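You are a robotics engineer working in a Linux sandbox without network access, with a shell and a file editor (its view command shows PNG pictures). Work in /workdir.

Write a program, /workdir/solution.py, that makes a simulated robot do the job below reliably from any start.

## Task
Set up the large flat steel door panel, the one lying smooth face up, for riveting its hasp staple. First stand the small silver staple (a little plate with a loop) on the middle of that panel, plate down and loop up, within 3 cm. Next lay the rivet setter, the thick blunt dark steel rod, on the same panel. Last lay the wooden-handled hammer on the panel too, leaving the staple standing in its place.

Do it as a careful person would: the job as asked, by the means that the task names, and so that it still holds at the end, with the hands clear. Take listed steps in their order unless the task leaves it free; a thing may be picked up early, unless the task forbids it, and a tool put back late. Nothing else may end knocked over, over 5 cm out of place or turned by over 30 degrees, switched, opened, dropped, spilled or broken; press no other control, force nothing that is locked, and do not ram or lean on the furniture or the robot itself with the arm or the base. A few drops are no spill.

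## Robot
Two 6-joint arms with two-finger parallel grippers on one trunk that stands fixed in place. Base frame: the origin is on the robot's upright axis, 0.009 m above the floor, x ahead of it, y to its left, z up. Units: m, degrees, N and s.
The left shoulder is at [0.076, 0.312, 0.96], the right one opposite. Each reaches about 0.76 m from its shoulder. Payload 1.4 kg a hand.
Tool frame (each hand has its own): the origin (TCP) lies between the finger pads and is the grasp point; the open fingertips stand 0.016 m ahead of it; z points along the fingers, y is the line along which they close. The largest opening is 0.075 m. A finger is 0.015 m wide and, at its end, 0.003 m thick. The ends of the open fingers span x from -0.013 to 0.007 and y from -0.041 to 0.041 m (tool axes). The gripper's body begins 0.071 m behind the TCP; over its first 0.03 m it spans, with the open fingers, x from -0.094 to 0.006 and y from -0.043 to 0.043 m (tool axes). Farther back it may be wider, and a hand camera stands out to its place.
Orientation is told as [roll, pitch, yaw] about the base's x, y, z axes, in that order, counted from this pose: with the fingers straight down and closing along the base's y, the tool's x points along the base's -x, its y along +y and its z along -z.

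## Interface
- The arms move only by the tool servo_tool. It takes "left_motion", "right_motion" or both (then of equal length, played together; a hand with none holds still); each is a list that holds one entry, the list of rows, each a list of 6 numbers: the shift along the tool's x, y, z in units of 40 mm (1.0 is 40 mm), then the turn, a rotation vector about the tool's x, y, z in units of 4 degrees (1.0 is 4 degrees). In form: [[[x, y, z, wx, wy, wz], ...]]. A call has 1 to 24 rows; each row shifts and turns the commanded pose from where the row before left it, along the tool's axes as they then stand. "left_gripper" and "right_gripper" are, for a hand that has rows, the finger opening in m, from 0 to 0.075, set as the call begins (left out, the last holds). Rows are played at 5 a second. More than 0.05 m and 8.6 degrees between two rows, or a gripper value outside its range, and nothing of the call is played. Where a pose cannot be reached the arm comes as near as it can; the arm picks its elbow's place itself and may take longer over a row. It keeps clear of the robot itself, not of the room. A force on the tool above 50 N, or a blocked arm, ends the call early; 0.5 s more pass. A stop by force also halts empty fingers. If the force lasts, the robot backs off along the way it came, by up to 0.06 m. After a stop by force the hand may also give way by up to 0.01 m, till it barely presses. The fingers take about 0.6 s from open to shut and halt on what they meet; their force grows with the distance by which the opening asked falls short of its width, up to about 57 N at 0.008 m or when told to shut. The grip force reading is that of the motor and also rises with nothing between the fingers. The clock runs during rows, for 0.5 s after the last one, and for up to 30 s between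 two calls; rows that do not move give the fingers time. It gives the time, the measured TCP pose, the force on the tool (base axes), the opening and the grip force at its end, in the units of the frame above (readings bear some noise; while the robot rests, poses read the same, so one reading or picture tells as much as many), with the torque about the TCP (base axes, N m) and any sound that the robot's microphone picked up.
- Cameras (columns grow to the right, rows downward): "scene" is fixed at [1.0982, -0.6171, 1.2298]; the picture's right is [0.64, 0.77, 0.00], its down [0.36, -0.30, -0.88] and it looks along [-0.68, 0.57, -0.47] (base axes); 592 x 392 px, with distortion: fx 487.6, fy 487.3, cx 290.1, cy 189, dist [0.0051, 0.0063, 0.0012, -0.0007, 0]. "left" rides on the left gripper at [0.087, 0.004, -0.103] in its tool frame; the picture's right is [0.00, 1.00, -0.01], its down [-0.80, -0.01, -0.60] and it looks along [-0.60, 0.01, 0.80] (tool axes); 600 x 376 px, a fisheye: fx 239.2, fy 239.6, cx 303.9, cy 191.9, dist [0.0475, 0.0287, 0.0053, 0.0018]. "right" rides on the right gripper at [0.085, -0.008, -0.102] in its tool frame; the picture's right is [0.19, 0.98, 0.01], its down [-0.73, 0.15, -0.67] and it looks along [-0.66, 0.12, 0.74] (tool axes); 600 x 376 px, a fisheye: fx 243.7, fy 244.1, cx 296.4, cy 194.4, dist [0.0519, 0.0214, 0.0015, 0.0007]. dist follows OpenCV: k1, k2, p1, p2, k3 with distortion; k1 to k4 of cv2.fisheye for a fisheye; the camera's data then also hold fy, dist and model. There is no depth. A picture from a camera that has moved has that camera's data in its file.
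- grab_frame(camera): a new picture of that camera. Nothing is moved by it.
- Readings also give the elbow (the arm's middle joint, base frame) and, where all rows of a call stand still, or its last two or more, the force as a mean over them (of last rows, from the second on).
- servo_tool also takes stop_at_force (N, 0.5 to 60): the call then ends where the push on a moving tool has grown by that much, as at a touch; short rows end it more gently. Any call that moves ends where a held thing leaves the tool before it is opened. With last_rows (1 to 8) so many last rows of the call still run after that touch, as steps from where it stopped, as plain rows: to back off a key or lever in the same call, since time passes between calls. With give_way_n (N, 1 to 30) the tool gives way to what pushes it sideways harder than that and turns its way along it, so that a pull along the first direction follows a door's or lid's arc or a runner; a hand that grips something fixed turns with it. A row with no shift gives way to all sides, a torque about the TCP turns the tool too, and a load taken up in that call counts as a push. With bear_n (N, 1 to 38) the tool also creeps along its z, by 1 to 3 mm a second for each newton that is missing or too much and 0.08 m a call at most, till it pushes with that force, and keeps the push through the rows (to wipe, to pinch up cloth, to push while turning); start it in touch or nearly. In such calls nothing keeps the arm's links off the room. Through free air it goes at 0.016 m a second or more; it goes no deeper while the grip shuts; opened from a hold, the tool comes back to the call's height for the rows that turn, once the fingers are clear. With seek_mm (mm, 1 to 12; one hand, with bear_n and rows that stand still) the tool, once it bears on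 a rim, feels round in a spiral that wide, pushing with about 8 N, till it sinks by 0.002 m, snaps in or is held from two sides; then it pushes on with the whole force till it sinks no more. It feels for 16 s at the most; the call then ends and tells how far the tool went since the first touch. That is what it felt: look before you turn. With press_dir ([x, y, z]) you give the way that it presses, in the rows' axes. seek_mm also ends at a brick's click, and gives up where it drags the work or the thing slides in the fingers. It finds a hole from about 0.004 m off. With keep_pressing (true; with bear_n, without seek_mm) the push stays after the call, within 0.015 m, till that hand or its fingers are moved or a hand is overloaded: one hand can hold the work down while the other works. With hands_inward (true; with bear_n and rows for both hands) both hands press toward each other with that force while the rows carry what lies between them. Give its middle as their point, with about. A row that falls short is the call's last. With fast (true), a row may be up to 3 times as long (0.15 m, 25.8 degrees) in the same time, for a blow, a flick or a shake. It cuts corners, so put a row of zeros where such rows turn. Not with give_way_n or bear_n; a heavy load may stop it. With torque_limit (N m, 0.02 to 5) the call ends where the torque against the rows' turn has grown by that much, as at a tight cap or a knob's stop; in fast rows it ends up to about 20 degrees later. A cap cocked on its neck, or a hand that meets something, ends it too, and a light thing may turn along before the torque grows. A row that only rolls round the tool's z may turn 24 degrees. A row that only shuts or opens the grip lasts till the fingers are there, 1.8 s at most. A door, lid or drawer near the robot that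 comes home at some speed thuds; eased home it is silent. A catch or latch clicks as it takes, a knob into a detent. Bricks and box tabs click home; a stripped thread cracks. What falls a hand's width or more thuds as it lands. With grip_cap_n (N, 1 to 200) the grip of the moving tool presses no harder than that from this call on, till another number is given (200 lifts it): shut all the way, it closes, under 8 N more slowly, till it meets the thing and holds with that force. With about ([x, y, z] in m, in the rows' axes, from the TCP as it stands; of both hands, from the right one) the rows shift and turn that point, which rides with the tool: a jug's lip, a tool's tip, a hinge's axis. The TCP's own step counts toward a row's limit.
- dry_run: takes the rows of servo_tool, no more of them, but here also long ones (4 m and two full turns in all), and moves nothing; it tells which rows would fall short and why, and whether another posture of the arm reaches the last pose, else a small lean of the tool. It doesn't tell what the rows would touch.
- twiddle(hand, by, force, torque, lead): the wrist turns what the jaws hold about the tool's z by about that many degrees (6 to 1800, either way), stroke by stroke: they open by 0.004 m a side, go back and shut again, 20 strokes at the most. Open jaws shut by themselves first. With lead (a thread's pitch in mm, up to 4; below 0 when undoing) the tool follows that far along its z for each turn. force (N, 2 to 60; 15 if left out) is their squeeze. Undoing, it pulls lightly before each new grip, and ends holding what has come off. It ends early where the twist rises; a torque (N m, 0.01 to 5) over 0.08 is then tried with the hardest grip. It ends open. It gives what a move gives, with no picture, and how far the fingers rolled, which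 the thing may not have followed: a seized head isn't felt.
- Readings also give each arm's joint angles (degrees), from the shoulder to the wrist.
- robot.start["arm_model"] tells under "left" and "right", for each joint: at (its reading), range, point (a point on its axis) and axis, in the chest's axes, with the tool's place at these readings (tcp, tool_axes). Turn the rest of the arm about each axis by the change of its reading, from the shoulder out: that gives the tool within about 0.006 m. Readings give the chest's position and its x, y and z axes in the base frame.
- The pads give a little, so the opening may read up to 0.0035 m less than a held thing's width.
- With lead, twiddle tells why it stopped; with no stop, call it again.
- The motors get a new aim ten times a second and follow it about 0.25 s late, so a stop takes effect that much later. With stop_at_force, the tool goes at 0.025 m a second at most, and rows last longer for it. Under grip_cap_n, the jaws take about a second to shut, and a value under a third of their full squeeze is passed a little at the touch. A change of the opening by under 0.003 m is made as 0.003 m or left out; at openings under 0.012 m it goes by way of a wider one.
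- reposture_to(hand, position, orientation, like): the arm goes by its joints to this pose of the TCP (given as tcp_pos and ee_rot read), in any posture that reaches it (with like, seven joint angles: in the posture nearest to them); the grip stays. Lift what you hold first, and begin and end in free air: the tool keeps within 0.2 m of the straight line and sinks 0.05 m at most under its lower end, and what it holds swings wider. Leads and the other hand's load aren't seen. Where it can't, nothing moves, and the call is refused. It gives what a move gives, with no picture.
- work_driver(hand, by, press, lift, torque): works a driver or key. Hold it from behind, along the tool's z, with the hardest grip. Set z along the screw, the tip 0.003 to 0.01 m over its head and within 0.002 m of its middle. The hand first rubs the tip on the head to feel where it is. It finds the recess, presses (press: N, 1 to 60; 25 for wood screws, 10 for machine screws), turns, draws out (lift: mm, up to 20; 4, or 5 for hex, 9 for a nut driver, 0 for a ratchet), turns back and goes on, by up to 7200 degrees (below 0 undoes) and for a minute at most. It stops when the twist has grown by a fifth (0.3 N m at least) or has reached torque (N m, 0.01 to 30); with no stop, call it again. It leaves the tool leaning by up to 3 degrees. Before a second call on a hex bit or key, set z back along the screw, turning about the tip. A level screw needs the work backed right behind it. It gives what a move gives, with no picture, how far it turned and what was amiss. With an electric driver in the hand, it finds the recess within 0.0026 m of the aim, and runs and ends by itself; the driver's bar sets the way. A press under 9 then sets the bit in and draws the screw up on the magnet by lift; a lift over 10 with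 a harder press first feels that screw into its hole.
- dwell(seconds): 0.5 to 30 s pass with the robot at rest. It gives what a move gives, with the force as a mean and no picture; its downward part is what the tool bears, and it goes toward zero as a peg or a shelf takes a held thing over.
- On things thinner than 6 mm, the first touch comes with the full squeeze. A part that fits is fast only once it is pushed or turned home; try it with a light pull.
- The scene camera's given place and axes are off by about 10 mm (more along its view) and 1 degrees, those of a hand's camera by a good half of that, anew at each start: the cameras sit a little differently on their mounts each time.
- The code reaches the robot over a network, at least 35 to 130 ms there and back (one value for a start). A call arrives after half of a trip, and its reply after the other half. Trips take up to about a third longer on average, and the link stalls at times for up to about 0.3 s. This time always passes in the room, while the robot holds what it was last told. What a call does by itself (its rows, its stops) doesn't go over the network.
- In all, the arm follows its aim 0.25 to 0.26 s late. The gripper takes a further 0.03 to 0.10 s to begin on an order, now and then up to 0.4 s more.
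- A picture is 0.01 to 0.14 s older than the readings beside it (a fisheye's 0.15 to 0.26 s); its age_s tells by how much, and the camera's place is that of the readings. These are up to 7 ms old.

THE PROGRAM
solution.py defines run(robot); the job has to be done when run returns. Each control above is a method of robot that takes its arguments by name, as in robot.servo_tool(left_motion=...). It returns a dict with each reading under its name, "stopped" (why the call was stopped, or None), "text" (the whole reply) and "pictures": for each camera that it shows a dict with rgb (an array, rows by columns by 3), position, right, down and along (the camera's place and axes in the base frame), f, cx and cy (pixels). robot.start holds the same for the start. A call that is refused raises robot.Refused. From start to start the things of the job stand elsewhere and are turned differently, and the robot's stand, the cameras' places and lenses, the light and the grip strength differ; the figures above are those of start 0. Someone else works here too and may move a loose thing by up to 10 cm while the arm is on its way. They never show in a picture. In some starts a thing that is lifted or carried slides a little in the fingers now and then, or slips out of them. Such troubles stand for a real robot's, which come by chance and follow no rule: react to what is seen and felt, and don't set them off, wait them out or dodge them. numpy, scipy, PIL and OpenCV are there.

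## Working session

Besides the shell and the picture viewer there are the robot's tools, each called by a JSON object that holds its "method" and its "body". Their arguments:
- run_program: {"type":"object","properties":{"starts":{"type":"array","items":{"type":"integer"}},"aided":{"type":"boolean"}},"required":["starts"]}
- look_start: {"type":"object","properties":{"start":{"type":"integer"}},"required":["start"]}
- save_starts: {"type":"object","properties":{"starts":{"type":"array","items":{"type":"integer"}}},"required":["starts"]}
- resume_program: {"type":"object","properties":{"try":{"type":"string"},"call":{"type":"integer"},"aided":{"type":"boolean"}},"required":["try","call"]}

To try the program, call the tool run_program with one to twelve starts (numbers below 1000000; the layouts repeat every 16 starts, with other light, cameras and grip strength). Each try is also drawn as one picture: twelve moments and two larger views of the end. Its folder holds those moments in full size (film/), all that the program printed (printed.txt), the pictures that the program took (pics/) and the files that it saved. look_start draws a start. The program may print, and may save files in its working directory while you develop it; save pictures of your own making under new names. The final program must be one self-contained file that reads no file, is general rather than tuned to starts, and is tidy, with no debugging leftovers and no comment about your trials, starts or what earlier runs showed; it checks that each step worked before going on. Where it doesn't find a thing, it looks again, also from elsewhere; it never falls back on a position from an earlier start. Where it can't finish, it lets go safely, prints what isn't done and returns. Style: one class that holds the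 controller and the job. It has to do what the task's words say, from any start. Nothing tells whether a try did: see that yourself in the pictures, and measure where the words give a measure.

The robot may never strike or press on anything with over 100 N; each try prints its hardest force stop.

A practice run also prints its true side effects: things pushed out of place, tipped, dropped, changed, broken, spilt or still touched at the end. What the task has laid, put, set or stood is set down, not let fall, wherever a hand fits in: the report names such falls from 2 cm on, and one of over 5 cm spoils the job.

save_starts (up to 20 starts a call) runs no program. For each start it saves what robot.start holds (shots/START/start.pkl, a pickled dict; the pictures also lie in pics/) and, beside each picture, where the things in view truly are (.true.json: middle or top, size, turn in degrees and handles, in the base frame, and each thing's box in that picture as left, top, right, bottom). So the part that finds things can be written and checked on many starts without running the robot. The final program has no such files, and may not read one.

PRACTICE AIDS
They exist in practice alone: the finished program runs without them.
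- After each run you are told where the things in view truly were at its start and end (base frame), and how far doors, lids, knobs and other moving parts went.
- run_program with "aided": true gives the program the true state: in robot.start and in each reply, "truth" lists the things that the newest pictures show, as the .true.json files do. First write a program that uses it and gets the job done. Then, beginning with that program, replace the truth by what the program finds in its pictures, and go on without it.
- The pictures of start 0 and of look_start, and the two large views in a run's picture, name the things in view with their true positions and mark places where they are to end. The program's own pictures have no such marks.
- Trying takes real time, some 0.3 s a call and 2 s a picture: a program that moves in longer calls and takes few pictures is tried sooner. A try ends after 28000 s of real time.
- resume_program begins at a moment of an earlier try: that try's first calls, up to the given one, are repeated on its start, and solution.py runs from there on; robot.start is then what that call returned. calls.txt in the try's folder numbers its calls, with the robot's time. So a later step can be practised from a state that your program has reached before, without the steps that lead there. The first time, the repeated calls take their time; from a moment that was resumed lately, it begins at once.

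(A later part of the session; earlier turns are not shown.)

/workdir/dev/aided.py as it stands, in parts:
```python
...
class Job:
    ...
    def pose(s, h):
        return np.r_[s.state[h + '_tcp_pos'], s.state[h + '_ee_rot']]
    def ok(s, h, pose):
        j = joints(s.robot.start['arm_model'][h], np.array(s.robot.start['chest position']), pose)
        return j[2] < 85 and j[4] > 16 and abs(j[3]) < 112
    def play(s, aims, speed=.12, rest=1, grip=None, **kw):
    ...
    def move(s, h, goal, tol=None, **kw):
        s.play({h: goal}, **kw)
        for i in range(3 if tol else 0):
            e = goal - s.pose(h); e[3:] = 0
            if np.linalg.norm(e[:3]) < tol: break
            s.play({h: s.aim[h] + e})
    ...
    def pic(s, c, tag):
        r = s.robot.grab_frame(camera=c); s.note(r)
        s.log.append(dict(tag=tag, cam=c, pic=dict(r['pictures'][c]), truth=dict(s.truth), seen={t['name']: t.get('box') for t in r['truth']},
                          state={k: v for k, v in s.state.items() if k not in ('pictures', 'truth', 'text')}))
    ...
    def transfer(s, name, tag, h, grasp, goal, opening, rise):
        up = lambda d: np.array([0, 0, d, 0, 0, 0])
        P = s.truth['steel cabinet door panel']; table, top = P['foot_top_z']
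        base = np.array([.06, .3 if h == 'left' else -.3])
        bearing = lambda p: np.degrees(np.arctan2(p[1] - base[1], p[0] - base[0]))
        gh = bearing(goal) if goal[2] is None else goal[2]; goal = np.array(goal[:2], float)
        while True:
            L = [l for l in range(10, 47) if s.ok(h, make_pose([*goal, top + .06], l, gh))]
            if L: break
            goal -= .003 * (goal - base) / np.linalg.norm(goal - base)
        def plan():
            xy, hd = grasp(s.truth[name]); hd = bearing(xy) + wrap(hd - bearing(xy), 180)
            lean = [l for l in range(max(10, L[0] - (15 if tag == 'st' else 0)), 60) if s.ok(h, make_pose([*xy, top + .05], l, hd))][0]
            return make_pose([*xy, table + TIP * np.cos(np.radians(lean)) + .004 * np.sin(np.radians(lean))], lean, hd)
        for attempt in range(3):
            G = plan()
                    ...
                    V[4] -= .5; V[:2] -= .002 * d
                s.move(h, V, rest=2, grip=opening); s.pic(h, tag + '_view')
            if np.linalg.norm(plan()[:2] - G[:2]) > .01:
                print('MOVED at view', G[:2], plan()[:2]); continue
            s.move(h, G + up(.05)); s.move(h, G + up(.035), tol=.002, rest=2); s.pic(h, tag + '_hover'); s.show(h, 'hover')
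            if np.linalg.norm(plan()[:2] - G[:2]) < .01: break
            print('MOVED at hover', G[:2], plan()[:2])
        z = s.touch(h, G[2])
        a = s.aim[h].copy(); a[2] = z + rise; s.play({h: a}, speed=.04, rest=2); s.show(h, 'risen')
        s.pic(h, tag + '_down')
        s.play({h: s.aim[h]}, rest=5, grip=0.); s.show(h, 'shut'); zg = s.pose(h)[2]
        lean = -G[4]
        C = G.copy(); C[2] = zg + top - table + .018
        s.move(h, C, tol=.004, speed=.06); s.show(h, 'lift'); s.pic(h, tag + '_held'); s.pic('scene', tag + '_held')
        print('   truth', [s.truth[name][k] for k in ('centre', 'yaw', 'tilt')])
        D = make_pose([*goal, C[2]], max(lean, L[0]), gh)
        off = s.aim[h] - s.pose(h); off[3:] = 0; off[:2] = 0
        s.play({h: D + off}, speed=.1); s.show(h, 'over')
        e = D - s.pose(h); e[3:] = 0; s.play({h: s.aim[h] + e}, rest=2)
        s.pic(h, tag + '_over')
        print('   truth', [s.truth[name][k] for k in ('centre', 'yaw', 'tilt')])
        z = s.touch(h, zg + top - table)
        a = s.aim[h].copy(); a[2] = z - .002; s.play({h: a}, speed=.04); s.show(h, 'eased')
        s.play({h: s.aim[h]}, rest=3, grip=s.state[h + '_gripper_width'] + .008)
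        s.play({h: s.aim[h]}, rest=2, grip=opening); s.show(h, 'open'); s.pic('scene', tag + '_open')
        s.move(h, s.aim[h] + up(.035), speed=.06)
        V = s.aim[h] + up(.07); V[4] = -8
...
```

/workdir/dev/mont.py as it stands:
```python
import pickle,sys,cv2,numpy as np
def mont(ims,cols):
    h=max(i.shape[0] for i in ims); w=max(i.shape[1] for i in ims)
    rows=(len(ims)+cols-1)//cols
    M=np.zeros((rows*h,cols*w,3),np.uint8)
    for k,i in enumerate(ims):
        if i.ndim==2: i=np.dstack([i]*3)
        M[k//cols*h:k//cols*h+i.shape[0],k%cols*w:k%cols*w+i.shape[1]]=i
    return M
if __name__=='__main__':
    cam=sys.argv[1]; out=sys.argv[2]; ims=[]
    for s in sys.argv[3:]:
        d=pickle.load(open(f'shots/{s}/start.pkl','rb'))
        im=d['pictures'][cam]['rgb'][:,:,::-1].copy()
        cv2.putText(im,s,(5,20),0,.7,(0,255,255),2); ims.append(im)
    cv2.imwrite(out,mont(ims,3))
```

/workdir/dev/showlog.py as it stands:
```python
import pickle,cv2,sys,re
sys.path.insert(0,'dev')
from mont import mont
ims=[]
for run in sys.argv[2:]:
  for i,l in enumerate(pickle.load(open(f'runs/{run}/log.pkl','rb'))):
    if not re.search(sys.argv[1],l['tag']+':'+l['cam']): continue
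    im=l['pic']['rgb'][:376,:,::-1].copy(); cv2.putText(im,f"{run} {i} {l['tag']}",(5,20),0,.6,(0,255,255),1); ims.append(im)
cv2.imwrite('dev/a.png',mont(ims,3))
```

View /workdir/dev/a.png

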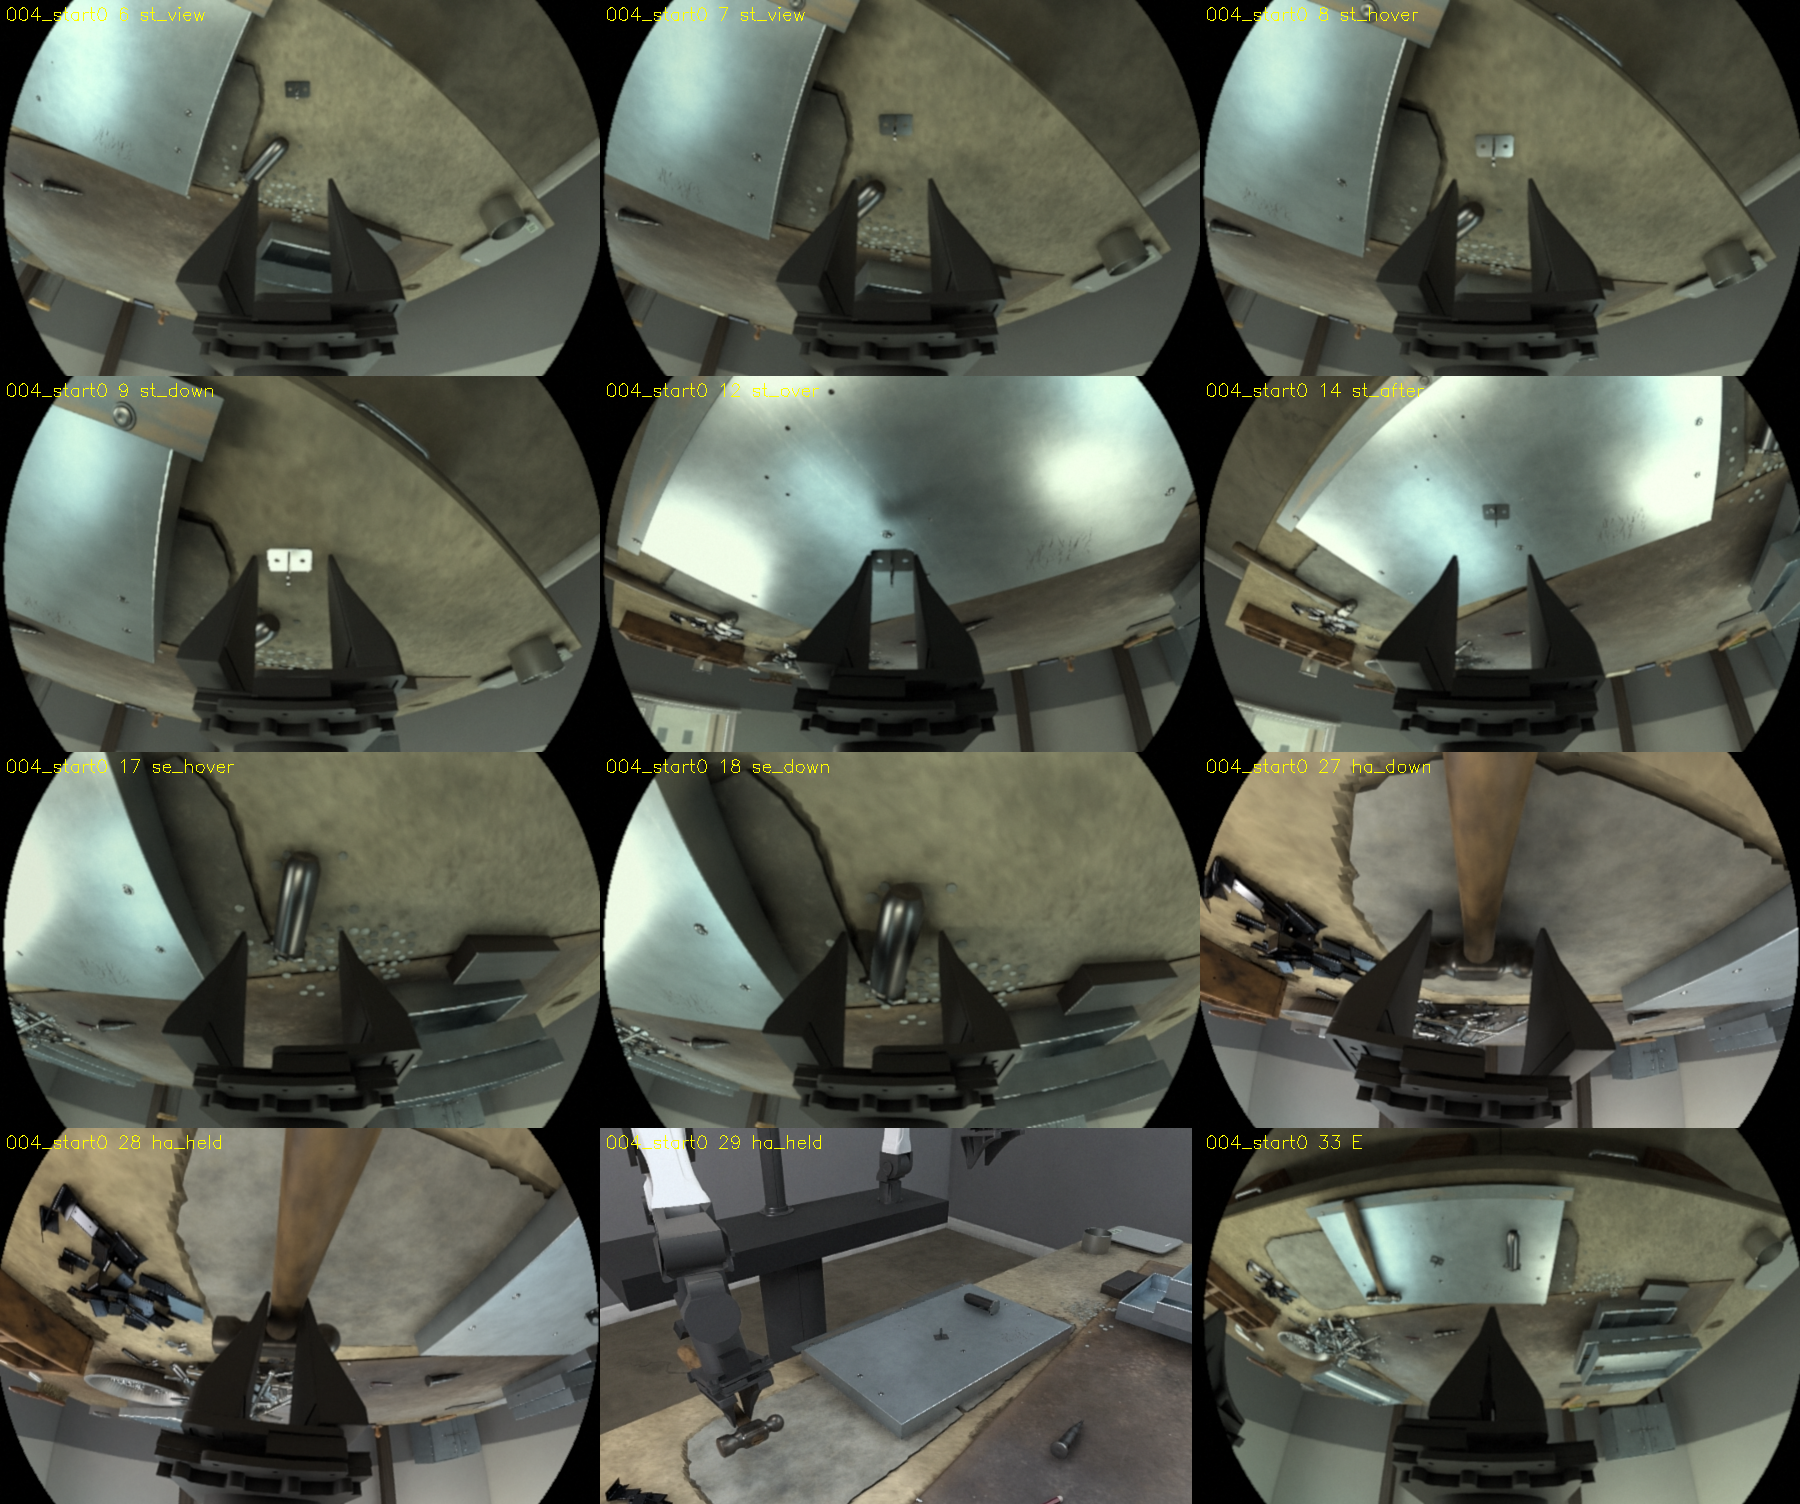

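```bash
cd /workdir; python3 - <<'E'
s=open('dev/aided.py').read()
s=s.replace("e = goal - s.pose(h); e[3:] = 0\n","e = goal - s.pose(h)\n")
s=s.replace("a[2] = z + rise;","a[2] = z + rise + .004;")
s=s.replace("off = s.aim[h] - s.pose(h); off[3:] = 0; off[:2] = 0","off = s.aim[h] - s.pose(h)")
s=s.replace("e = D - s.pose(h); e[3:] = 0;","e = D - s.pose(h);")
s=s.replace("j[4] > 16","j[4] > 24").replace("range(10, 47)","range(10, 50)")
open('dev/aided.py','w').write(s)
E
cat dev/base.py dev/aided.py > solution.py
```

```text
(no output)
```

{"method": "run_program", "body": {"starts": [17,18,19,20,21,23,24,25,26,27], "aided": true}}

```text
start 17: the program ran to its end; ended at 117 s after 101 calls; force stops 0; side effects: none; picture: runs/005_start17/film.png
truly, at the start (base frame, m): hasp staple middle [0.395, 0.29, 0.758], turned -41.0 degrees; steel cabinet door panel middle [0.539, 0.014, 0.763], turned -86.0 degrees; rivet snap middle [0.555, 0.342, 0.762], turned -86.0 degrees; ball-pein hammer middle [0.513, -0.389, 0.76], turned 75.0 degrees; small tin middle [0.399, 0.775, 0.776], turned -86.0 degrees; steel backing bar middle [0.605, 0.585, 0.76], turned -86.0 degrees; kitchen scale tare button middle [0.366, 0.892, 0.766], slid to -0.0 (shut 0.0, open 0.002)
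truly, at the end (base frame, m): hasp staple middle [0.546, 0.012, 0.788], turned -121.0 degrees; steel cabinet door panel middle [0.539, 0.014, 0.763], turned -86.0 degrees; rivet snap middle [0.504, 0.165, 0.792], turned -75.0 degrees; ball-pein hammer middle [0.551, -0.138, 0.79], turned 8.0 degrees
truly, parts that move: kitchen scale tare button slides from 0 (shut) to 2 (open) mm: -0 at the start, -0 to -0 on the way, -0 at the end; hinge leaf turns from 0 (shut) to -180 (open) degrees: -58.5 at the start, -58.5 to -58.5 on the way, -58.5 at the end; hinge leaf turns from 0 (shut) to -180 (open) degrees: 0 at the start, 0 to 0 on the way, 0 at the end; hinge leaf turns from 0 (shut) to -180 (open) degrees: 0 at the start, 0 to 0 on the way, 0 at the end; hinge leaf turns from 0 (shut) to -180 (open) degrees: 0 at the start, 0 to 0 on the way, 0 at the end; hinge leaf turns from 0 (shut) to -180 (open) degrees: -87.3 at the start, -87.3 to -87.3 on the way, -87.3 at the end; hinge leaf turns from 0 (shut) to -180 (open) degrees: -53.9 at the start, -53.9 to -53.9 on the way, -53.9 at the end; hinge leaf turns from 0 (shut) to -180 (open) degrees: 0 at the start, 0 to 0 on the way, 0 at the end

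start 18: the program ran to its end; ended at 109 s after 100 calls; force stops 0; side effects: none; picture: runs/005_start18/film.png
truly, at the start (base frame, m): hasp staple middle [0.462, 0.46, 0.758], turned 67.0 degrees; steel cabinet door panel middle [0.501, 0.069, 0.763], turned -86.0 degrees; rivet snap middle [0.516, 0.399, 0.762], turned -86.0 degrees; ball-pein hammer middle [0.446, -0.291, 0.759], turned -15.0 degrees; left drawer middle [0.444, 0.458, 0.567], slid to 0.0626 (shut 0.0, open 0.315)
truly, at the end (base frame, m): hasp staple middle [0.505, 0.075, 0.788], turned 61.0 degrees; steel cabinet door panel middle [0.501, 0.068, 0.763], turned -86.0 degrees; rivet snap middle [0.467, 0.222, 0.792], turned -77.0 degrees; ball-pein hammer middle [0.519, -0.07, 0.79], turned 2.0 degrees
truly, parts that move: left drawer slides from 0 (shut) to 315 (open) mm: 62.6 at the start, 62.6 to 62.6 on the way, 62.6 at the end; hinge leaf turns from 0 (shut) to -180 (open) degrees: -58.8 at the start, -58.8 to -58.8 on the way, -58.8 at the end; hinge leaf turns from 0 (shut) to -180 (open) degrees: 0 at the start, 0 to 0 on the way, 0 at the end; hinge leaf turns from 0 (shut) to -180 (open) degrees: 0 at the start, 0 to 0 on the way, 0 at the end; hinge leaf turns from 0 (shut) to -180 (open) degrees: -86.8 at the start, -86.8 to -86.8 on the way, -86.8 at the end; hinge leaf turns from 0 (shut) to -180 (open) degrees: -53.9 at the start, -53.9 to -53.9 on the way, -53.9 at the end; hinge leaf turns from 0 (shut) to -180 (open) degrees: 0 at the start, 0 to 0 on the way, 0 at the end; hinge leaf turns from 0 (shut) to -180 (open) degrees: 0 at the start, 0 to 0 on the way, 0 at the end

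start 19: the program ran to its end; ended at 113 s after 100 calls; force stops 0; side effects: slug was pushed out of place; ball-pein hammer was let fall 3 cm into its place; picture: runs/005_start19/film.png
truly, at the start (base frame, m): hasp staple middle [0.32, 0.468, 0.766], turned -63.0 degrees; steel cabinet door panel middle [0.485, 0.043, 0.771], turned -86.0 degrees; rivet snap middle [0.503, 0.378, 0.77], turned -86.0 degrees; ball-pein hammer middle [0.425, -0.334, 0.767], turned -8.0 degrees; punched disc middle [0.546, 0.337, 0.756], turned -90.0 degrees; old punched disc middle [0.589, 0.354, 0.756], turned 174.0 degrees; punched disc middle [0.603, 0.341, 0.756], turned -92.0 degrees; punched disc middle [0.666, 0.288, 0.756], turned -4.0 degrees; punched disc middle [0.647, 0.395, 0.756], turned -36.0 degrees
truly, at the end (base frame, m): hasp staple middle [0.497, 0.034, 0.797], turned -119.0 degrees; steel cabinet door panel middle [0.489, 0.037, 0.771], turned -85.0 degrees; rivet snap middle [0.499, 0.4, 0.77], turned -68.0 degrees; ball-pein hammer middle [0.416, -0.33, 0.767], turned -8.0 degrees; punched disc middle [0.546, 0.337, 0.756], turned -90.0 degrees; old punched disc middle [0.589, 0.354, 0.756], turned 174.0 degrees; punched disc middle [0.603, 0.341, 0.756], turned -92.0 degrees; punched disc middle [0.666, 0.288, 0.756], turned -4.0 degrees
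truly, parts that move: hinge leaf turns from 0 (shut) to -180 (open) degrees: -58.2 at the start, -58.2 to -58.2 on the way, -58.2 at the end; hinge leaf turns from 0 (shut) to -180 (open) degrees: 0 at the start, 0 to 0 on the way, 0 at the end; hinge leaf turns from 0 (shut) to -180 (open) degrees: 0 at the start, 0 to 0 on the way, 0 at the end; hinge leaf turns from 0 (shut) to -180 (open) degrees: -87.1 at the start, -87.1 to -87.1 on the way, -87.1 at the end; hinge leaf turns from 0 (shut) to -180 (open) degrees: -53.9 at the start, -53.9 to -53.9 on the way, -53.9 at the end; hinge leaf turns from 0 (shut) to -180 (open) degrees: 0 at the start, 0 to 0 on the way, 0 at the end; hinge leaf turns from 0 (shut) to -180 (open) degrees: 0 at the start, 0 to 0 on the way, 0 at the end; left drawer slides from 0 (shut) to 320 (open) mm: 0 at the start, 0 to 0 on the way, 0 at the end

start 20: the program ran to its end; ended at 105 s after 96 calls; force stops 0; side effects: none; picture: runs/005_start20/film.png
truly, at the start (base frame, m): hasp staple middle [0.352, 0.37, 0.751], turned -35.0 degrees; steel cabinet door panel middle [0.495, 0.003, 0.756], turned -83.0 degrees; rivet snap middle [0.494, 0.331, 0.755], turned -83.0 degrees; ball-pein hammer middle [0.452, -0.324, 0.753], turned -7.0 degrees; punched disc middle [0.524, 0.386, 0.742], turned -41.0 degrees; punched disc middle [0.533, 0.378, 0.742], turned -67.0 degrees; old punched disc middle [0.55, 0.358, 0.742], turned -19.0 degrees; punched disc middle [0.554, 0.37, 0.742], turned -12.0 degrees; old punched disc middle [0.551, 0.382, 0.742], turned -80.0 degrees; punched disc middle [0.571, 0.355, 0.742], turned -7.0 degrees; punched disc middle [0.583, 0.334, 0.742], turned -81.0 degrees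; old punched disc middle [0.578, 0.346, 0.742], turned -67.0 degrees; old punched disc middle [0.536, 0.409, 0.742], turned 166.0 degrees; punched disc middle [0.594, 0.314, 0.742], turned -31.0 degrees; old punched disc middle [0.547, 0.397, 0.742], turned -44.0 degrees; old punched disc middle [0.57, 0.366, 0.742], turned -50.0 degrees
truly, at the end (base frame, m): 
truly, parts that move: hinge leaf turns from 0 (shut) to -180 (open) degrees: 0 at the start, 0 to 0 on the way, 0 at the end; hinge leaf turns from 0 (shut) to -180 (open) degrees: 0 at the start, 0 to 0 on the way, 0 at the end; hinge leaf turns from 0 (shut) to -180 (open) degrees: -86.9 at the start, -86.9 to -86.9 on the way, -86.9 at the end; hinge leaf turns from 0 (shut) to -180 (open) degrees: 0 at the start, 0 to 0 on the way, 0 at the end; hinge leaf turns from 0 (shut) to -180 (open) degrees: -58.8 at the start, -58.8 to -58.8 on the way, -58.8 at the end; hinge leaf turns from 0 (shut) to -180 (open) degrees: 0 at the start, 0 to 0 on the way, 0 at the end; hinge leaf turns from 0 (shut) to -180 (open) degrees: -13.9 at the start, -13.9 to -13.9 on the way, -13.9 at the end; hinge leaf turns from 0 (shut) to -180 (open) degrees: -18.3 at the start, -18.3 to -18.3 on the way, -18.3 at the end

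start 21: the program ran to its end; ended at 115 s after 102 calls; force stops 0; side effects: none; picture: runs/005_start21/film.png
truly, at the start (base frame, m): hasp staple middle [0.515, 0.408, 0.809], turned 96.0 degrees; steel cabinet door panel middle [0.532, -0.075, 0.814], turned -102.0 degrees; rivet snap middle [0.604, 0.307, 0.813], turned -91.0 degrees; ball-pein hammer middle [0.477, -0.496, 0.81], turned 17.0 degrees; small tin middle [0.472, 0.792, 0.829], turned -91.0 degrees
truly, at the end (base frame, m): hasp staple middle [0.538, -0.081, 0.842], turned 50.0 degrees; steel cabinet door panel middle [0.532, -0.075, 0.814], turned -102.0 degrees; rivet snap middle [0.55, 0.073, 0.846], turned -94.0 degrees; ball-pein hammer middle [0.484, -0.221, 0.844], turned -11.0 degrees
truly, parts that move: hinge leaf turns from 0 (shut) to -180 (open) degrees: 0 at the start, 0 to 0 on the way, 0 at the end; hinge leaf turns from 0 (shut) to -180 (open) degrees: -58.8 at the start, -58.8 to -58.8 on the way, -58.8 at the end; hinge leaf turns from 0 (shut) to -180 (open) degrees: 0 at the start, 0 to 0 on the way, 0 at the end; hinge leaf turns from 0 (shut) to -180 (open) degrees: -86.9 at the start, -86.9 to -86.9 on the way, -86.9 at the end; hinge leaf turns from 0 (shut) to -180 (open) degrees: 0 at the start, 0 to 0 on the way, 0 at the end; hinge leaf turns from 0 (shut) to -180 (open) degrees: -13.9 at the start, -13.9 to -13.9 on the way, -13.9 at the end; left drawer slides from 0 (shut) to 341 (open) mm: 0 at the start, 0 to 0 on the way, 0 at the end; hinge leaf turns from 0 (shut) to -180 (open) degrees: 0 at the start, 0 to 0 on the way, 0 at the end

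start 23: the program ran to its end; ended at 115 s after 98 calls; force stops 0; side effects: none; picture: runs/005_start23/film.png
truly, at the start (base frame, m): hasp staple middle [0.417, 0.459, 0.771], turned -25.0 degrees; steel cabinet door panel middle [0.528, 0.038, 0.777], turned -84.0 degrees; rivet snap middle [0.531, 0.375, 0.775], turned -84.0 degrees; ball-pein hammer middle [0.385, -0.327, 0.77], turned 7.0 degrees; steel backing bar middle [0.572, 0.627, 0.774], turned -84.0 degrees; left drawer middle [0.519, 0.44, 0.576], slid to 0.0 (shut 0.0, open 0.321)
truly, at the end (base frame, m): hasp staple middle [0.533, 0.039, 0.802], turned -117.0 degrees; steel cabinet door panel middle [0.529, 0.044, 0.777], turned -84.0 degrees; rivet snap middle [0.489, 0.191, 0.806], turned -72.0 degrees; ball-pein hammer middle [0.563, -0.104, 0.804], turned 5.0 degrees
truly, parts that move: left drawer slides from 0 (shut) to 321 (open) mm: 0 at the start, 0 to 0 on the way, 0 at the end; hinge leaf turns from 0 (shut) to -180 (open) degrees: -58.7 at the start, -58.7 to -58.7 on the way, -58.7 at the end; hinge leaf turns from 0 (shut) to -180 (open) degrees: 0 at the start, 0 to 0 on the way, 0 at the end; hinge leaf turns from 0 (shut) to -180 (open) degrees: 0 at the start, 0 to 0 on the way, 0 at the end; hinge leaf turns from 0 (shut) to -180 (open) degrees: -87 at the start, -87 to -87 on the way, -87 at the end; hinge leaf turns from 0 (shut) to -180 (open) degrees: -53.9 at the start, -53.9 to -53.9 on the way, -53.9 at the end; hinge leaf turns from 0 (shut) to -180 (open) degrees: 0 at the start, 0 to 0 on the way, 0 at the end; hinge leaf turns from 0 (shut) to -180 (open) degrees: 0 at the start, 0 to 0 on the way, 0 at the end

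start 24: the program ran to its end; ended at 125 s after 106 calls; force stops 0; side effects: none; picture: runs/005_start24/film.png
truly, at the start (base frame, m): hasp staple middle [0.443, 0.355, 0.863], turned 149.0 degrees; steel cabinet door panel middle [0.486, -0.08, 0.869], turned -98.0 degrees; rivet snap middle [0.597, 0.267, 0.867], turned -97.0 degrees; ball-pein hammer middle [0.391, -0.533, 0.865], turned 12.0 degrees; small tin middle [0.515, 0.785, 0.884], turned -97.0 degrees; black hinge middle [0.465, -0.732, 0.859], turned -153.0 degrees; hinge leaf middle [0.466, -0.734, 0.856], turned to 0.0 degrees (shut 0.0, open -180.0); black hinge middle [0.477, -0.731, 0.853], turned -156.0 degrees; black hinge middle [0.537, -0.712, 0.855], turned -153.0 degrees; hinge leaf middle [0.538, -0.714, 0.853], turned to 0.0 degrees (shut 0.0, open -180.0); hinge leaf middle [0.517, -0.725, 0.858], turned to 0.0 degrees (shut 0.0, open -180.0); hinge leaf middle [0.447, -0.746, 0.859], turned to 0.0 degrees (shut 0.0, open -180.0); hinge leaf middle [0.48, -0.738, 0.864], turned to -86.8 degrees (shut 0.0, open -180.0); black hinge middle [0.52, -0.726, 0.856], turned -119.0 degrees; black hinge middle [0.449, -0.748, 0.856], turned -145.0 degrees; sheet offcut middle [0.571, -0.702, 0.857], turned -105.0 degrees
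truly, at the end (base frame, m): hasp staple middle [0.49, -0.086, 0.898], turned -133.0 degrees; steel cabinet door panel middle [0.49, -0.083, 0.869], turned -99.0 degrees; rivet snap middle [0.493, 0.063, 0.902], turned -89.0 degrees; ball-pein hammer middle [0.447, -0.228, 0.9], turned -8.0 degrees
truly, parts that move: hinge leaf turns from 0 (shut) to -180 (open) degrees: 0 at the start, 0 to 0 on the way, 0 at the end; hinge leaf turns from 0 (shut) to -180 (open) degrees: 0 at the start, 0 to 0 on the way, 0 at the end; hinge leaf turns from 0 (shut) to -180 (open) degrees: 0 at the start, 0 to 0 on the way, 0 at the end; hinge leaf turns from 0 (shut) to -180 (open) degrees: 0 at the start, 0 to 0 on the way, 0 at the end; hinge leaf turns from 0 (shut) to -180 (open) degrees: -86.8 at the start, -86.8 to -86.8 on the way, -86.8 at the end; hinge leaf turns from 0 (shut) to -180 (open) degrees: 0 at the start, 0 to 0 on the way, 0 at the end; hinge leaf turns from 0 (shut) to -180 (open) degrees: -58.3 at the start, -58.3 to -58.3 on the way, -58.3 at the end; hinge leaf turns from 0 (shut) to -180 (open) degrees: -20.5 at the start, -20.5 to -20.5 on the way, -20.5 at the end

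start 25: the program ran to its end; ended at 111 s after 95 calls; force stops 0; side effects: none; picture: runs/005_start25/film.png
truly, at the start (base frame, m): hasp staple middle [0.472, 0.289, 0.828], turned 124.0 degrees; steel cabinet door panel middle [0.483, -0.075, 0.834], turned -97.0 degrees; rivet snap middle [0.568, 0.276, 0.832], turned -97.0 degrees; ball-pein hammer middle [0.36, -0.445, 0.83], turned -22.0 degrees; small tin middle [0.488, 0.778, 0.848], turned -97.0 degrees
truly, at the end (base frame, m): hasp staple middle [0.485, -0.084, 0.862], turned 53.0 degrees; steel cabinet door panel middle [0.484, -0.076, 0.834], turned -97.0 degrees; rivet snap middle [0.483, 0.07, 0.866], turned -81.0 degrees; ball-pein hammer middle [0.454, -0.224, 0.864], turned -8.0 degrees
truly, parts that move: hinge leaf turns from 0 (shut) to -180 (open) degrees: 0 at the start, 0 to 0 on the way, 0 at the end; hinge leaf turns from 0 (shut) to -180 (open) degrees: 0 at the start, 0 to 0 on the way, 0 at the end; hinge leaf turns from 0 (shut) to -180 (open) degrees: 0 at the start, 0 to 0 on the way, 0 at the end; hinge leaf turns from 0 (shut) to -180 (open) degrees: -87.2 at the start, -87.2 to -87.2 on the way, -87.2 at the end; hinge leaf turns from 0 (shut) to -180 (open) degrees: -58.2 at the start, -58.2 to -58.2 on the way, -58.2 at the end; hinge leaf turns from 0 (shut) to -180 (open) degrees: 0 at the start, 0 to 0 on the way, 0 at the end; front bolt guide slides from 30 (shut) to 89 (open) mm: 43.2 at the start, 30.3 to 87.8 on the way, 30.3 at the end; hinge leaf turns from 0 (shut) to -180 (open) degrees: -19.5 at the start, -19.5 to -19.5 on the way, -19.5 at the end

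start 26: the program ran to its end; ended at 117 s after 98 calls; force stops 0; side effects: none; picture: runs/005_start26/film.png
truly, at the start (base frame, m): hasp staple middle [0.434, 0.3, 0.844], turned -72.0 degrees; steel cabinet door panel middle [0.551, 0.007, 0.85], turned 4.0 degrees; rivet snap middle [0.541, 0.351, 0.849], turned -86.0 degrees; ball-pein hammer middle [0.455, -0.435, 0.846], turned 6.0 degrees; left drawer middle [0.532, 0.423, 0.633], slid to 0.0 (shut 0.0, open 0.349); punched disc middle [0.698, 0.369, 0.834], turned -36.0 degrees; steel backing bar middle [0.598, 0.623, 0.847], turned -86.0 degrees; black hinge middle [0.593, -0.635, 0.841], turned -148.0 degrees; black hinge middle [0.602, -0.633, 0.834], turned -148.0 degrees; hinge leaf middle [0.595, -0.638, 0.837], turned to -14.5 degrees (shut 0.0, open -180.0); hinge leaf middle [0.578, -0.652, 0.845], turned to 0.0 degrees (shut 0.0, open -180.0); hinge leaf middle [0.559, -0.662, 0.842], turned to 0.0 degrees (shut 0.0, open -180.0); black hinge middle [0.58, -0.653, 0.843], turned -134.0 degrees; hinge leaf middle [0.606, -0.639, 0.845], turned to -86.8 degrees (shut 0.0, open -180.0); black hinge middle [0.562, -0.663, 0.84], turned -135.0 degrees; black hinge middle [0.658, -0.602, 0.837], turned -143.0 degrees
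truly, at the end (base frame, m): hasp staple middle [0.557, 0.006, 0.878], turned -121.0 degrees; steel cabinet door panel middle [0.551, 0.007, 0.85], turned 4.0 degrees; rivet snap middle [0.52, 0.11, 0.883], turned -74.0 degrees; ball-pein hammer middle [0.562, -0.091, 0.88], turned 5.0 degrees
truly, parts that move: left drawer slides from 0 (shut) to 349 (open) mm: 0 at the start, 0 to 0 on the way, 0 at the end; hinge leaf turns from 0 (shut) to -180 (open) degrees: -14.5 at the start, -14.5 to -14.5 on the way, -14.5 at the end; hinge leaf turns from 0 (shut) to -180 (open) degrees: 0 at the start, 0 to 0 on the way, 0 at the end; hinge leaf turns from 0 (shut) to -180 (open) degrees: 0 at the start, 0 to 0 on the way, 0 at the end; hinge leaf turns from 0 (shut) to -180 (open) degrees: -86.8 at the start, -86.8 to -86.8 on the way, -86.8 at the end; hinge leaf turns from 0 (shut) to -180 (open) degrees: -58.8 at the start, -58.8 to -58.8 on the way, -58.8 at the end; hinge leaf turns from 0 (shut) to -180 (open) degrees: 0 at the start, 0 to 0 on the way, 0 at the end; hinge leaf turns from 0 (shut) to -180 (open) degrees: 0 at the start, 0 to 0 on the way, 0 at the end

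start 27: the program ran to its end; ended at 113 s after 95 calls; force stops 0; side effects: none; picture: runs/005_start27/film.png
truly, at the start (base frame, m): hasp staple middle [0.457, 0.44, 0.83], turned 7.0 degrees; steel cabinet door panel middle [0.51, -0.021, 0.836], turned -88.0 degrees; rivet snap middle [0.537, 0.338, 0.834], turned -88.0 degrees; ball-pein hammer middle [0.44, -0.439, 0.831], turned 20.0 degrees; old punched disc middle [0.52, 0.365, 0.819], turned -36.0 degrees; old punched disc middle [0.553, 0.361, 0.819], turned 124.0 degrees; old punched disc middle [0.544, 0.39, 0.819], turned 24.0 degrees; punched disc middle [0.555, 0.382, 0.819], turned -23.0 degrees; old punched disc middle [0.568, 0.367, 0.819], turned -7.0 degrees; old punched disc middle [0.572, 0.382, 0.819], turned -51.0 degrees; old punched disc middle [0.587, 0.363, 0.819], turned -50.0 degrees; punched disc middle [0.627, 0.278, 0.819], turned 15.0 degrees; punched disc middle [0.588, 0.375, 0.819], turned -78.0 degrees; punched disc middle [0.574, 0.396, 0.819], turned -45.0 degrees; punched disc middle [0.583, 0.386, 0.819], turned -72.0 degrees; old punched disc middle [0.621, 0.315, 0.819], turned -95.0 degrees
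truly, at the end (base frame, m): hasp staple middle [0.375, 0.391, 0.83], turned 7.0 degrees; steel cabinet door panel middle [0.509, -0.022, 0.836], turned -88.0 degrees; rivet snap middle [0.477, 0.132, 0.868], turned -83.0 degrees; ball-pein hammer middle [0.517, -0.17, 0.865], turned 2.0 degrees; old punched disc middle [0.52, 0.365, 0.819], turned -36.0 degrees; old punched disc middle [0.553, 0.361, 0.819], turned 124.0 degrees; punched disc middle [0.627, 0.278, 0.819], turned 15.0 degrees; old punched disc middle [0.568, 0.367, 0.819], turned -7.0 degrees; punched disc middle [0.555, 0.382, 0.819], turned -23.0 degrees; old punched disc middle [0.544, 0.39, 0.819], turned 24.0 degrees; old punched disc middle [0.621, 0.315, 0.819], turned -95.0 degrees; old punched disc middle [0.587, 0.363, 0.819], turned -50.0 degrees; old punched disc middle [0.572, 0.382, 0.819], turned -51.0 degrees; punched disc middle [0.637, 0.304, 0.819], turned 0.0 degrees; punched disc middle [0.588, 0.375, 0.819], turned -78.0 degrees; old punched disc middle [0.609, 0.353, 0.819], turned -71.0 degrees
truly, parts that move: hinge leaf turns from 0 (shut) to -180 (open) degrees: -14.4 at the start, -14.4 to -14.4 on the way, -14.4 at the end; hinge leaf turns from 0 (shut) to -180 (open) degrees: 0 at the start, 0 to 0 on the way, 0 at the end; hinge leaf turns from 0 (shut) to -180 (open) degrees: -86.8 at the start, -86.8 to -86.8 on the way, -86.8 at the end; hinge leaf turns from 0 (shut) to -180 (open) degrees: 0 at the start, 0 to 0 on the way, 0 at the end; hinge leaf turns from 0 (shut) to -180 (open) degrees: 0 at the start, 0 to 0 on the way, 0 at the end; hinge leaf turns from 0 (shut) to -180 (open) degrees: 0 at the start, 0 to 0 on the way, 0 at the end; hinge leaf turns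 from 0 (shut) to -180 (open) degrees: -18.4 at the start, -18.4 to -18.4 on the way, -18.4 at the end
```

```bash
cd /workdir; grep -E "truth|!!|MOVED|shut|lift|touch" runs/005_start19/printed.txt | tr -s ' ' | cut -c1-150 | tail -22; for s in 17 18 20 21 23 24 25 26 27; do echo $s $(grep -E "touch" runs/005_start$s/printed.txt | cut -d' ' -f2) / $(grep shut runs/005_start$s/printed.txt | awk '{print $(NF-1)}') $(grep -E "MOVED" runs/005_start$s/printed.txt); done; python3 - <<'E'
import pickle
for l in pickle.load(open('runs/005_start27/log.pkl','rb'))[4:12]: print(l['tag'],l['state']['t'],l['state']['left_tcp_pos'],l['truth']['hasp staple']['centre'])
E
```

```text
shut left lag [-2.2 -1.9 -3.2 0. 0.7 -0.2] [ 0.316 0.465 0.778 -0.1 -8.8 27. ] F [-0.4, -0.9, 0.9] w 0.001 59.3
lift left lag [-2.9 -2.6 -4.7 -0.1 0.9 0. ] [ 0.32 0.468 0.828 0. -9.9 27. ] F [0.2, -0.8, -1.6] w 0.001 59.3
 truth [[0.325, 0.47, 0.817], -61.0, 1]
 truth [[0.493, 0.042, 0.815], -119.0, 2]
touch -0.0000 left lag [ 4. 0.2 10. 0.1 -0.9 0.6] [ 0.488 0.043 0.81 0.1 -10.3 -31.4 ] F [3.2, -1.8, 2.8] w 0.001 59.1
 truth [[0.494, 0.041, 0.797], -120.0, 0] goal [0.485 0.043]
touch 0.0002 left lag [ 3.2 0.4 10.2 0.1 -1.1 0.2] [ 0.504 0.378 0.772 0. -10.5 4.1 ] F [0.0, 1.1, 3.8] w 0.0602 0.1
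shut left lag [-3.6 -0.5 -5.8 -0.1 0.6 0.1] [ 0.498 0.377 0.773 -0.2 -8.8 4. ] F [-1.9, 0.1, -0.5] w 0.0245 57.9
!! stopped in row 2 (left hand): the held thing left the tool; the commanded pose is now the measured one []
lift left lag [ 1.8 0.7 4.3 0. -0.6 0.1] [ 0.502 0.378 0.822 0. -9.6 3.9 ] F [-3.1, -1.5, -0.4] w 0.0 45.5
 truth [[0.499, 0.4, 0.77], -68.0, 87]
 truth [[0.499, 0.4, 0.77], -68.0, 87]
touch -0.0027 left lag [ 2.9 0.6 7.3 -0.5 -0.6 0.2] [ 0.449 0.19 0.802 -0.4 -11.3 4.1 ] F [0.3, 0.0, 3.3] w 0.0 45.6
 truth [[0.499, 0.4, 0.77], -68.0, 87] goal [0.44460961 0.19054191]
touch 0.0035 right lag [ 4.6 -4.7 13.5 -0.4 -1.5 0.2] [ 0.506 -0.344 0.775 -0.1 -19.1 -8. ] F [-1.5, -0.6, 3.4] w 0.0648 0.0
shut right lag [-2.1 -4.4 -5.2 -0.7 0.2 0.2] [ 0.499 -0.344 0.777 -0.4 -17.4 -8. ] F [0.3, -0.7, -1.0] w 0.0213 59.0
!! stopped in row 3 (right hand): the held thing left the tool; the commanded pose is now the measured one []
lift right lag [ 1.6 -1.5 5.6 -0.2 -0.9 0.3] [ 0.504 -0.345 0.825 0. -18.9 -7.8 ] F [0.6, 0.7, 1.1] w 0.0 44.1
 truth [[0.416, -0.33, 0.767], -8.0, 2]
 truth [[0.416, -0.33, 0.767], -8.0, 2]
touch -0.0012 right lag [ 0.2 0. 8.8 0.4 0.3 -0.2] [ 0.562 -0.102 0.808 -0.2 -18.3 3.9 ] F [9.9, 4.4, 5.1] w 0.0 44.1
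 truth [[0.416, -0.33, 0.767], -8.0, 2] goal [ 0.56347458 -0.10187881]
17 0.0004 0.0008 0.0010 -0.0009 0.0013 0.0002 / 0.0013 0.0239 0.0202 MOVED at view [0.395 0.29 ] [0.457 0.31 ]
18 0.0016 -0.0028 0.0012 -0.0004 -0.0017 0.0010 / 0.0012 0.0239 0.0208
20 -0.0012 0.0019 -0.0005 -0.0016 0.0067 0.0003 / 0.0012 0.0238 0.0207
21 -0.0023 0.0021 0.0004 -0.0006 0.0025 -0.0011 / 0.0017 0.0264 0.0224
23 -0.0014 0.0017 -0.0011 -0.0009 -0.0006 0.0022 / 0.0014 0.0245 0.0211
24 0.0003 0.0034 -0.0010 0.0026 0.0043 -0.0008 / 0.0017 0.0271 0.0231 MOVED at view [0.443 0.355] [0.427 0.269]
25 -0.0008 0.0009 0.0001 0.0040 0.0015 -0.0011 / 0.0018 0.0262 0.0224
26 0.0019 0.0044 0.0023 -0.0004 0.0015 0.0014 / 0.0016 0.0265 0.023
27 0.0015 -0.0016 0.0015 0.0007 0.0027 0.0015 / 0.0 0.0268 0.0224
B 7.9 [0.458, 0.3919, 1.0123] [0.457, 0.44, 0.83]
B 7.9 [0.458, 0.3919, 1.0123] [0.457, 0.44, 0.83]
st_view 12.6 [0.4573, 0.4386, 0.9778] [0.457, 0.44, 0.83]
st_view 14.5 [0.4576, 0.4387, 0.8936] [0.457, 0.44, 0.83]
st_hover 16.9 [0.4571, 0.4405, 0.8723] [0.457, 0.44, 0.83]
st_down 21.0 [0.4544, 0.4391, 0.8428] [0.457, 0.44, 0.83]
st_held 25.8 [0.4575, 0.4405, 0.8953] [0.457, 0.44, 0.83]
st_held 25.8 [0.4575, 0.4405, 0.8953] [0.457, 0.44, 0.83]
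```

```bash
cd /workdir
python3 - <<'E'
import pickle,numpy as np
for s in (19,23,24,25):
  last={}
  for l in pickle.load(open(f'runs/005_start{s}/log.pkl','rb')):
    for n,t in l['truth'].items():
      if 'panel' in n or 'slug' in n:
        if n not in last or np.abs(np.array(last[n])-t['centre']).max()>.0011: print(s,l['tag'],l['cam'],n,t['centre'],t.get('yaw')); last[n]=t['centre']
E
grep -E "truth|!!|MOVED|shut|lift|touch|over" runs/005_start23/printed.txt | tr -s ' ' | cut -c1-150 | tail -8;  grep -E "truth|!!|MOVED|shut|lift|touch|over" runs/005_start24/printed.txt | tr -s ' ' | cut -c1-150 | sed -n 11,22p
```

```text
19 A left steel cabinet door panel [0.485, 0.043, 0.771] -86.0
19 se_open scene steel cabinet door panel [0.488, 0.027, 0.771] -86.0
19 ha_open scene steel cabinet door panel [0.489, 0.037, 0.771] -85.0
23 A left steel cabinet door panel [0.528, 0.038, 0.777] -84.0
23 se_open scene steel cabinet door panel [0.529, 0.043, 0.777] -84.0
24 A left steel cabinet door panel [0.486, -0.08, 0.869] -98.0
24 st_open scene steel cabinet door panel [0.488, -0.082, 0.869] -98.0
24 se_after left steel cabinet door panel [0.49, -0.083, 0.869] -99.0
25 A left steel cabinet door panel [0.483, -0.075, 0.834] -97.0
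touch -0.0006 right lag [ 2. 1.4 9.4 0.3 -0.6 -0.1] [ 0.466 -0.317 0.776 0.2 -29.3 7. ] F [-1.7, 1.1, 5.6] w 0.0647 0.0
shut right lag [-3.4 0.3 -6.4 0.1 0.8 -0.2] [ 0.461 -0.318 0.777 0. -27.9 6.9 ] F [1.1, -0.2, 0.1] w 0.0211 53.3
lift right lag [-29.4 2.6 -31.5 1.7 7.5 -1. ] [ 0.464 -0.317 0.824 0.3 -28.5 6.6 ] F [1.6, -0.1, -7.3] w 0.0211 53.2
 truth [[0.387, -0.325, 0.819], 6.0, 1]
over right lag [-19.9 -4.3 -28.7 -0.1 5.7 0.7] [ 0.621 -0.111 0.829 -1.8 -30.8 7.7 ] F [-7.9, -2.5, -4.5] w 0.0211 52.8
 truth [[0.537, -0.114, 0.817], 5.0, 2]
touch 0.0022 right lag [ 5. 0.7 12.2 0.1 -1.3 -0.1] [ 0.636 -0.099 0.81 0.2 -36. 5.2 ] F [5.7, 2.5, 3.0] w 0.0211 52.7
 truth [[0.563, -0.104, 0.804], 5.0, 2] goal [ 0.61148298 -0.10405183]
hover left lag [ 0.1 1.3 -5.2 0.1 0.5 0.2] [ 0.598 0.268 0.901 0. -25.2 -7. ] F [10.1, -0.9, 1.7] w 0.0601 0.0
touch -0.0010 left lag [ 6.9 0.7 9. 0.3 -1.8 0. ] [ 0.605 0.267 0.866 0.2 -27.5 -7.2 ] F [5.7, -0.9, 3.9] w 0.0601 0.0
shut left lag [-0.3 0.2 -0.9 0.3 0.1 -0.2] [ 0.597 0.266 0.872 0.2 -25.6 -7.4 ] F [2.6, 0.2, 0.8] w 0.0271 54.0
lift left lag [ -8.9 1. -26.5 -0.3 4.1 0.3] [ 0.597 0.267 0.926 -0.1 -25.2 -6.9 ] F [7.8, -0.8, -3.0] w 0.0271 53.8
 truth [[0.598, 0.267, 0.92], -86.0, 87]
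over left lag [ -7.3 1.4 -21. 1. 3.7 -1. ] [ 0.479 0.073 0.931 1.3 -25.4 -9.3 ] F [5.5, -2.2, -2.7] w 0.0271 54.1
 truth [[0.598, 0.267, 0.92], -86.0, 87]
touch 0.0026 left lag [ 6.4 -5.1 12.6 -0.6 -1.6 0.2] [ 0.491 0.066 0.91 -1.6 -30.3 -6.8 ] F [4.5, -3.4, 6.4] w 0.0271 54.0
 truth [[0.493, 0.063, 0.902], -89.0, 87] goal [0.47716792 0.0727154 ]
hover right lag [-0.3 2.5 -4.8 0.6 0.9 0. ] [ 0.478 -0.514 0.903 0.1 -14.1 12. ] F [6.7, -3.0, 1.7] w 0.0647 0.1
touch 0.0043 right lag [ 1. 2.4 14.3 -0.2 0. 0.3] [ 0.48 -0.514 0.872 -0.7 -15. 12.3 ] F [6.5, -3.3, 9.1] w 0.0647 0.0
shut right lag [ 2. -1.9 1.9 -0.9 -0.3 0.3] [ 0.48 -0.519 0.881 -1.4 -15.3 12.3 ] F [-2.4, 1.6, 0.0] w 0.0231 54.3
```

```bash
cd /workdir
cat > dev/cam.py <<'E'
import numpy as np, cv2, pickle, glob
from base import *
from mont import mont
class View:
    def __init__(s, pic, tool=None):
        s.rgb = np.asarray(pic['rgb'])
        s.place = np.array(pic['position'], float)
        s.axes = Rotation.from_matrix(np.array([pic['right'], pic['down'], pic['along']]).T).as_matrix()
        s.f = np.array([pic['f'], pic.get('fy', pic['f'])]); s.c = np.array([pic['cx'], pic['cy']])
        s.dist = np.array(pic['dist']); s.fish = pic['model'] == 'fisheye'; s.tool = tool
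    def pix(s, q):
        k = s.dist
        if s.fish:
            r = np.hypot(q[..., 0], q[..., 1]) + 1e-9; t = np.arctan2(r, q[..., 2]); t2 = t * t
            g = t * (1 + t2 * (k[0] + t2 * (k[1] + t2 * (k[2] + t2 * k[3])))) / r
            return q[..., :2] * g[..., None] * s.f + s.c
        x = q[..., :2] / np.maximum(q[..., 2:], 1e-3); r2 = (x * x).sum(-1, keepdims=True)
        return x * (1 + r2 * (k[0] + r2 * k[1])) * s.f + s.c
    def project(s, p): return s.pix((p - s.place) @ s.axes)
def unit(a): return np.array([np.cos(np.radians(a)), np.sin(np.radians(a)), 0])
def topdown(v, c, yaw, hw, hh, res):
    a, b = np.meshgrid(np.arange(-hw, hw, res), np.arange(hh, -hh, -res))
    m = v.project(np.array(c) + a[..., None] * unit(yaw) + b[..., None] * unit(yaw + 90)).astype(np.float32)
    return cv2.remap(v.rgb, m[..., 0], m[..., 1], cv2.INTER_CUBIC)
def load(run): return pickle.load(open(f'/workdir/runs/{run}/log.pkl', 'rb'))
def toolpose(l): return np.r_[l['state'][l['cam'] + '_tcp_pos'], l['state'][l['cam'] + '_ee_rot']]
E
python3 - <<'E'
import sys; sys.path.insert(0,'dev')
from cam import *
ims=[]
for run,idx in (('004_start0',(0,1,4)),('005_start26',(0,3,4)),('005_start24',(0,1,5)),('004_start6',(0,4,5))):
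    L=load(run)
    for i in idx:
        l=L[i]; P=l['truth']['steel cabinet door panel']; k=P['size'][0]/.491
        im=topdown(View(l['pic']),[*P['centre'][:2],P['foot_top_z'][1]],P['yaw'],.3*k,.19*k,.001*k)[:,:,::-1].copy()
        for sx in(-1,1):
            for sy in(-1,1): cv2.drawMarker(im,(300+sx*245,190+sy*147),(0,0,255),0,10)
        ims.append(im)
cv2.imwrite('dev/a.png',mont(ims,3))
E
```

```text
(no output)
```

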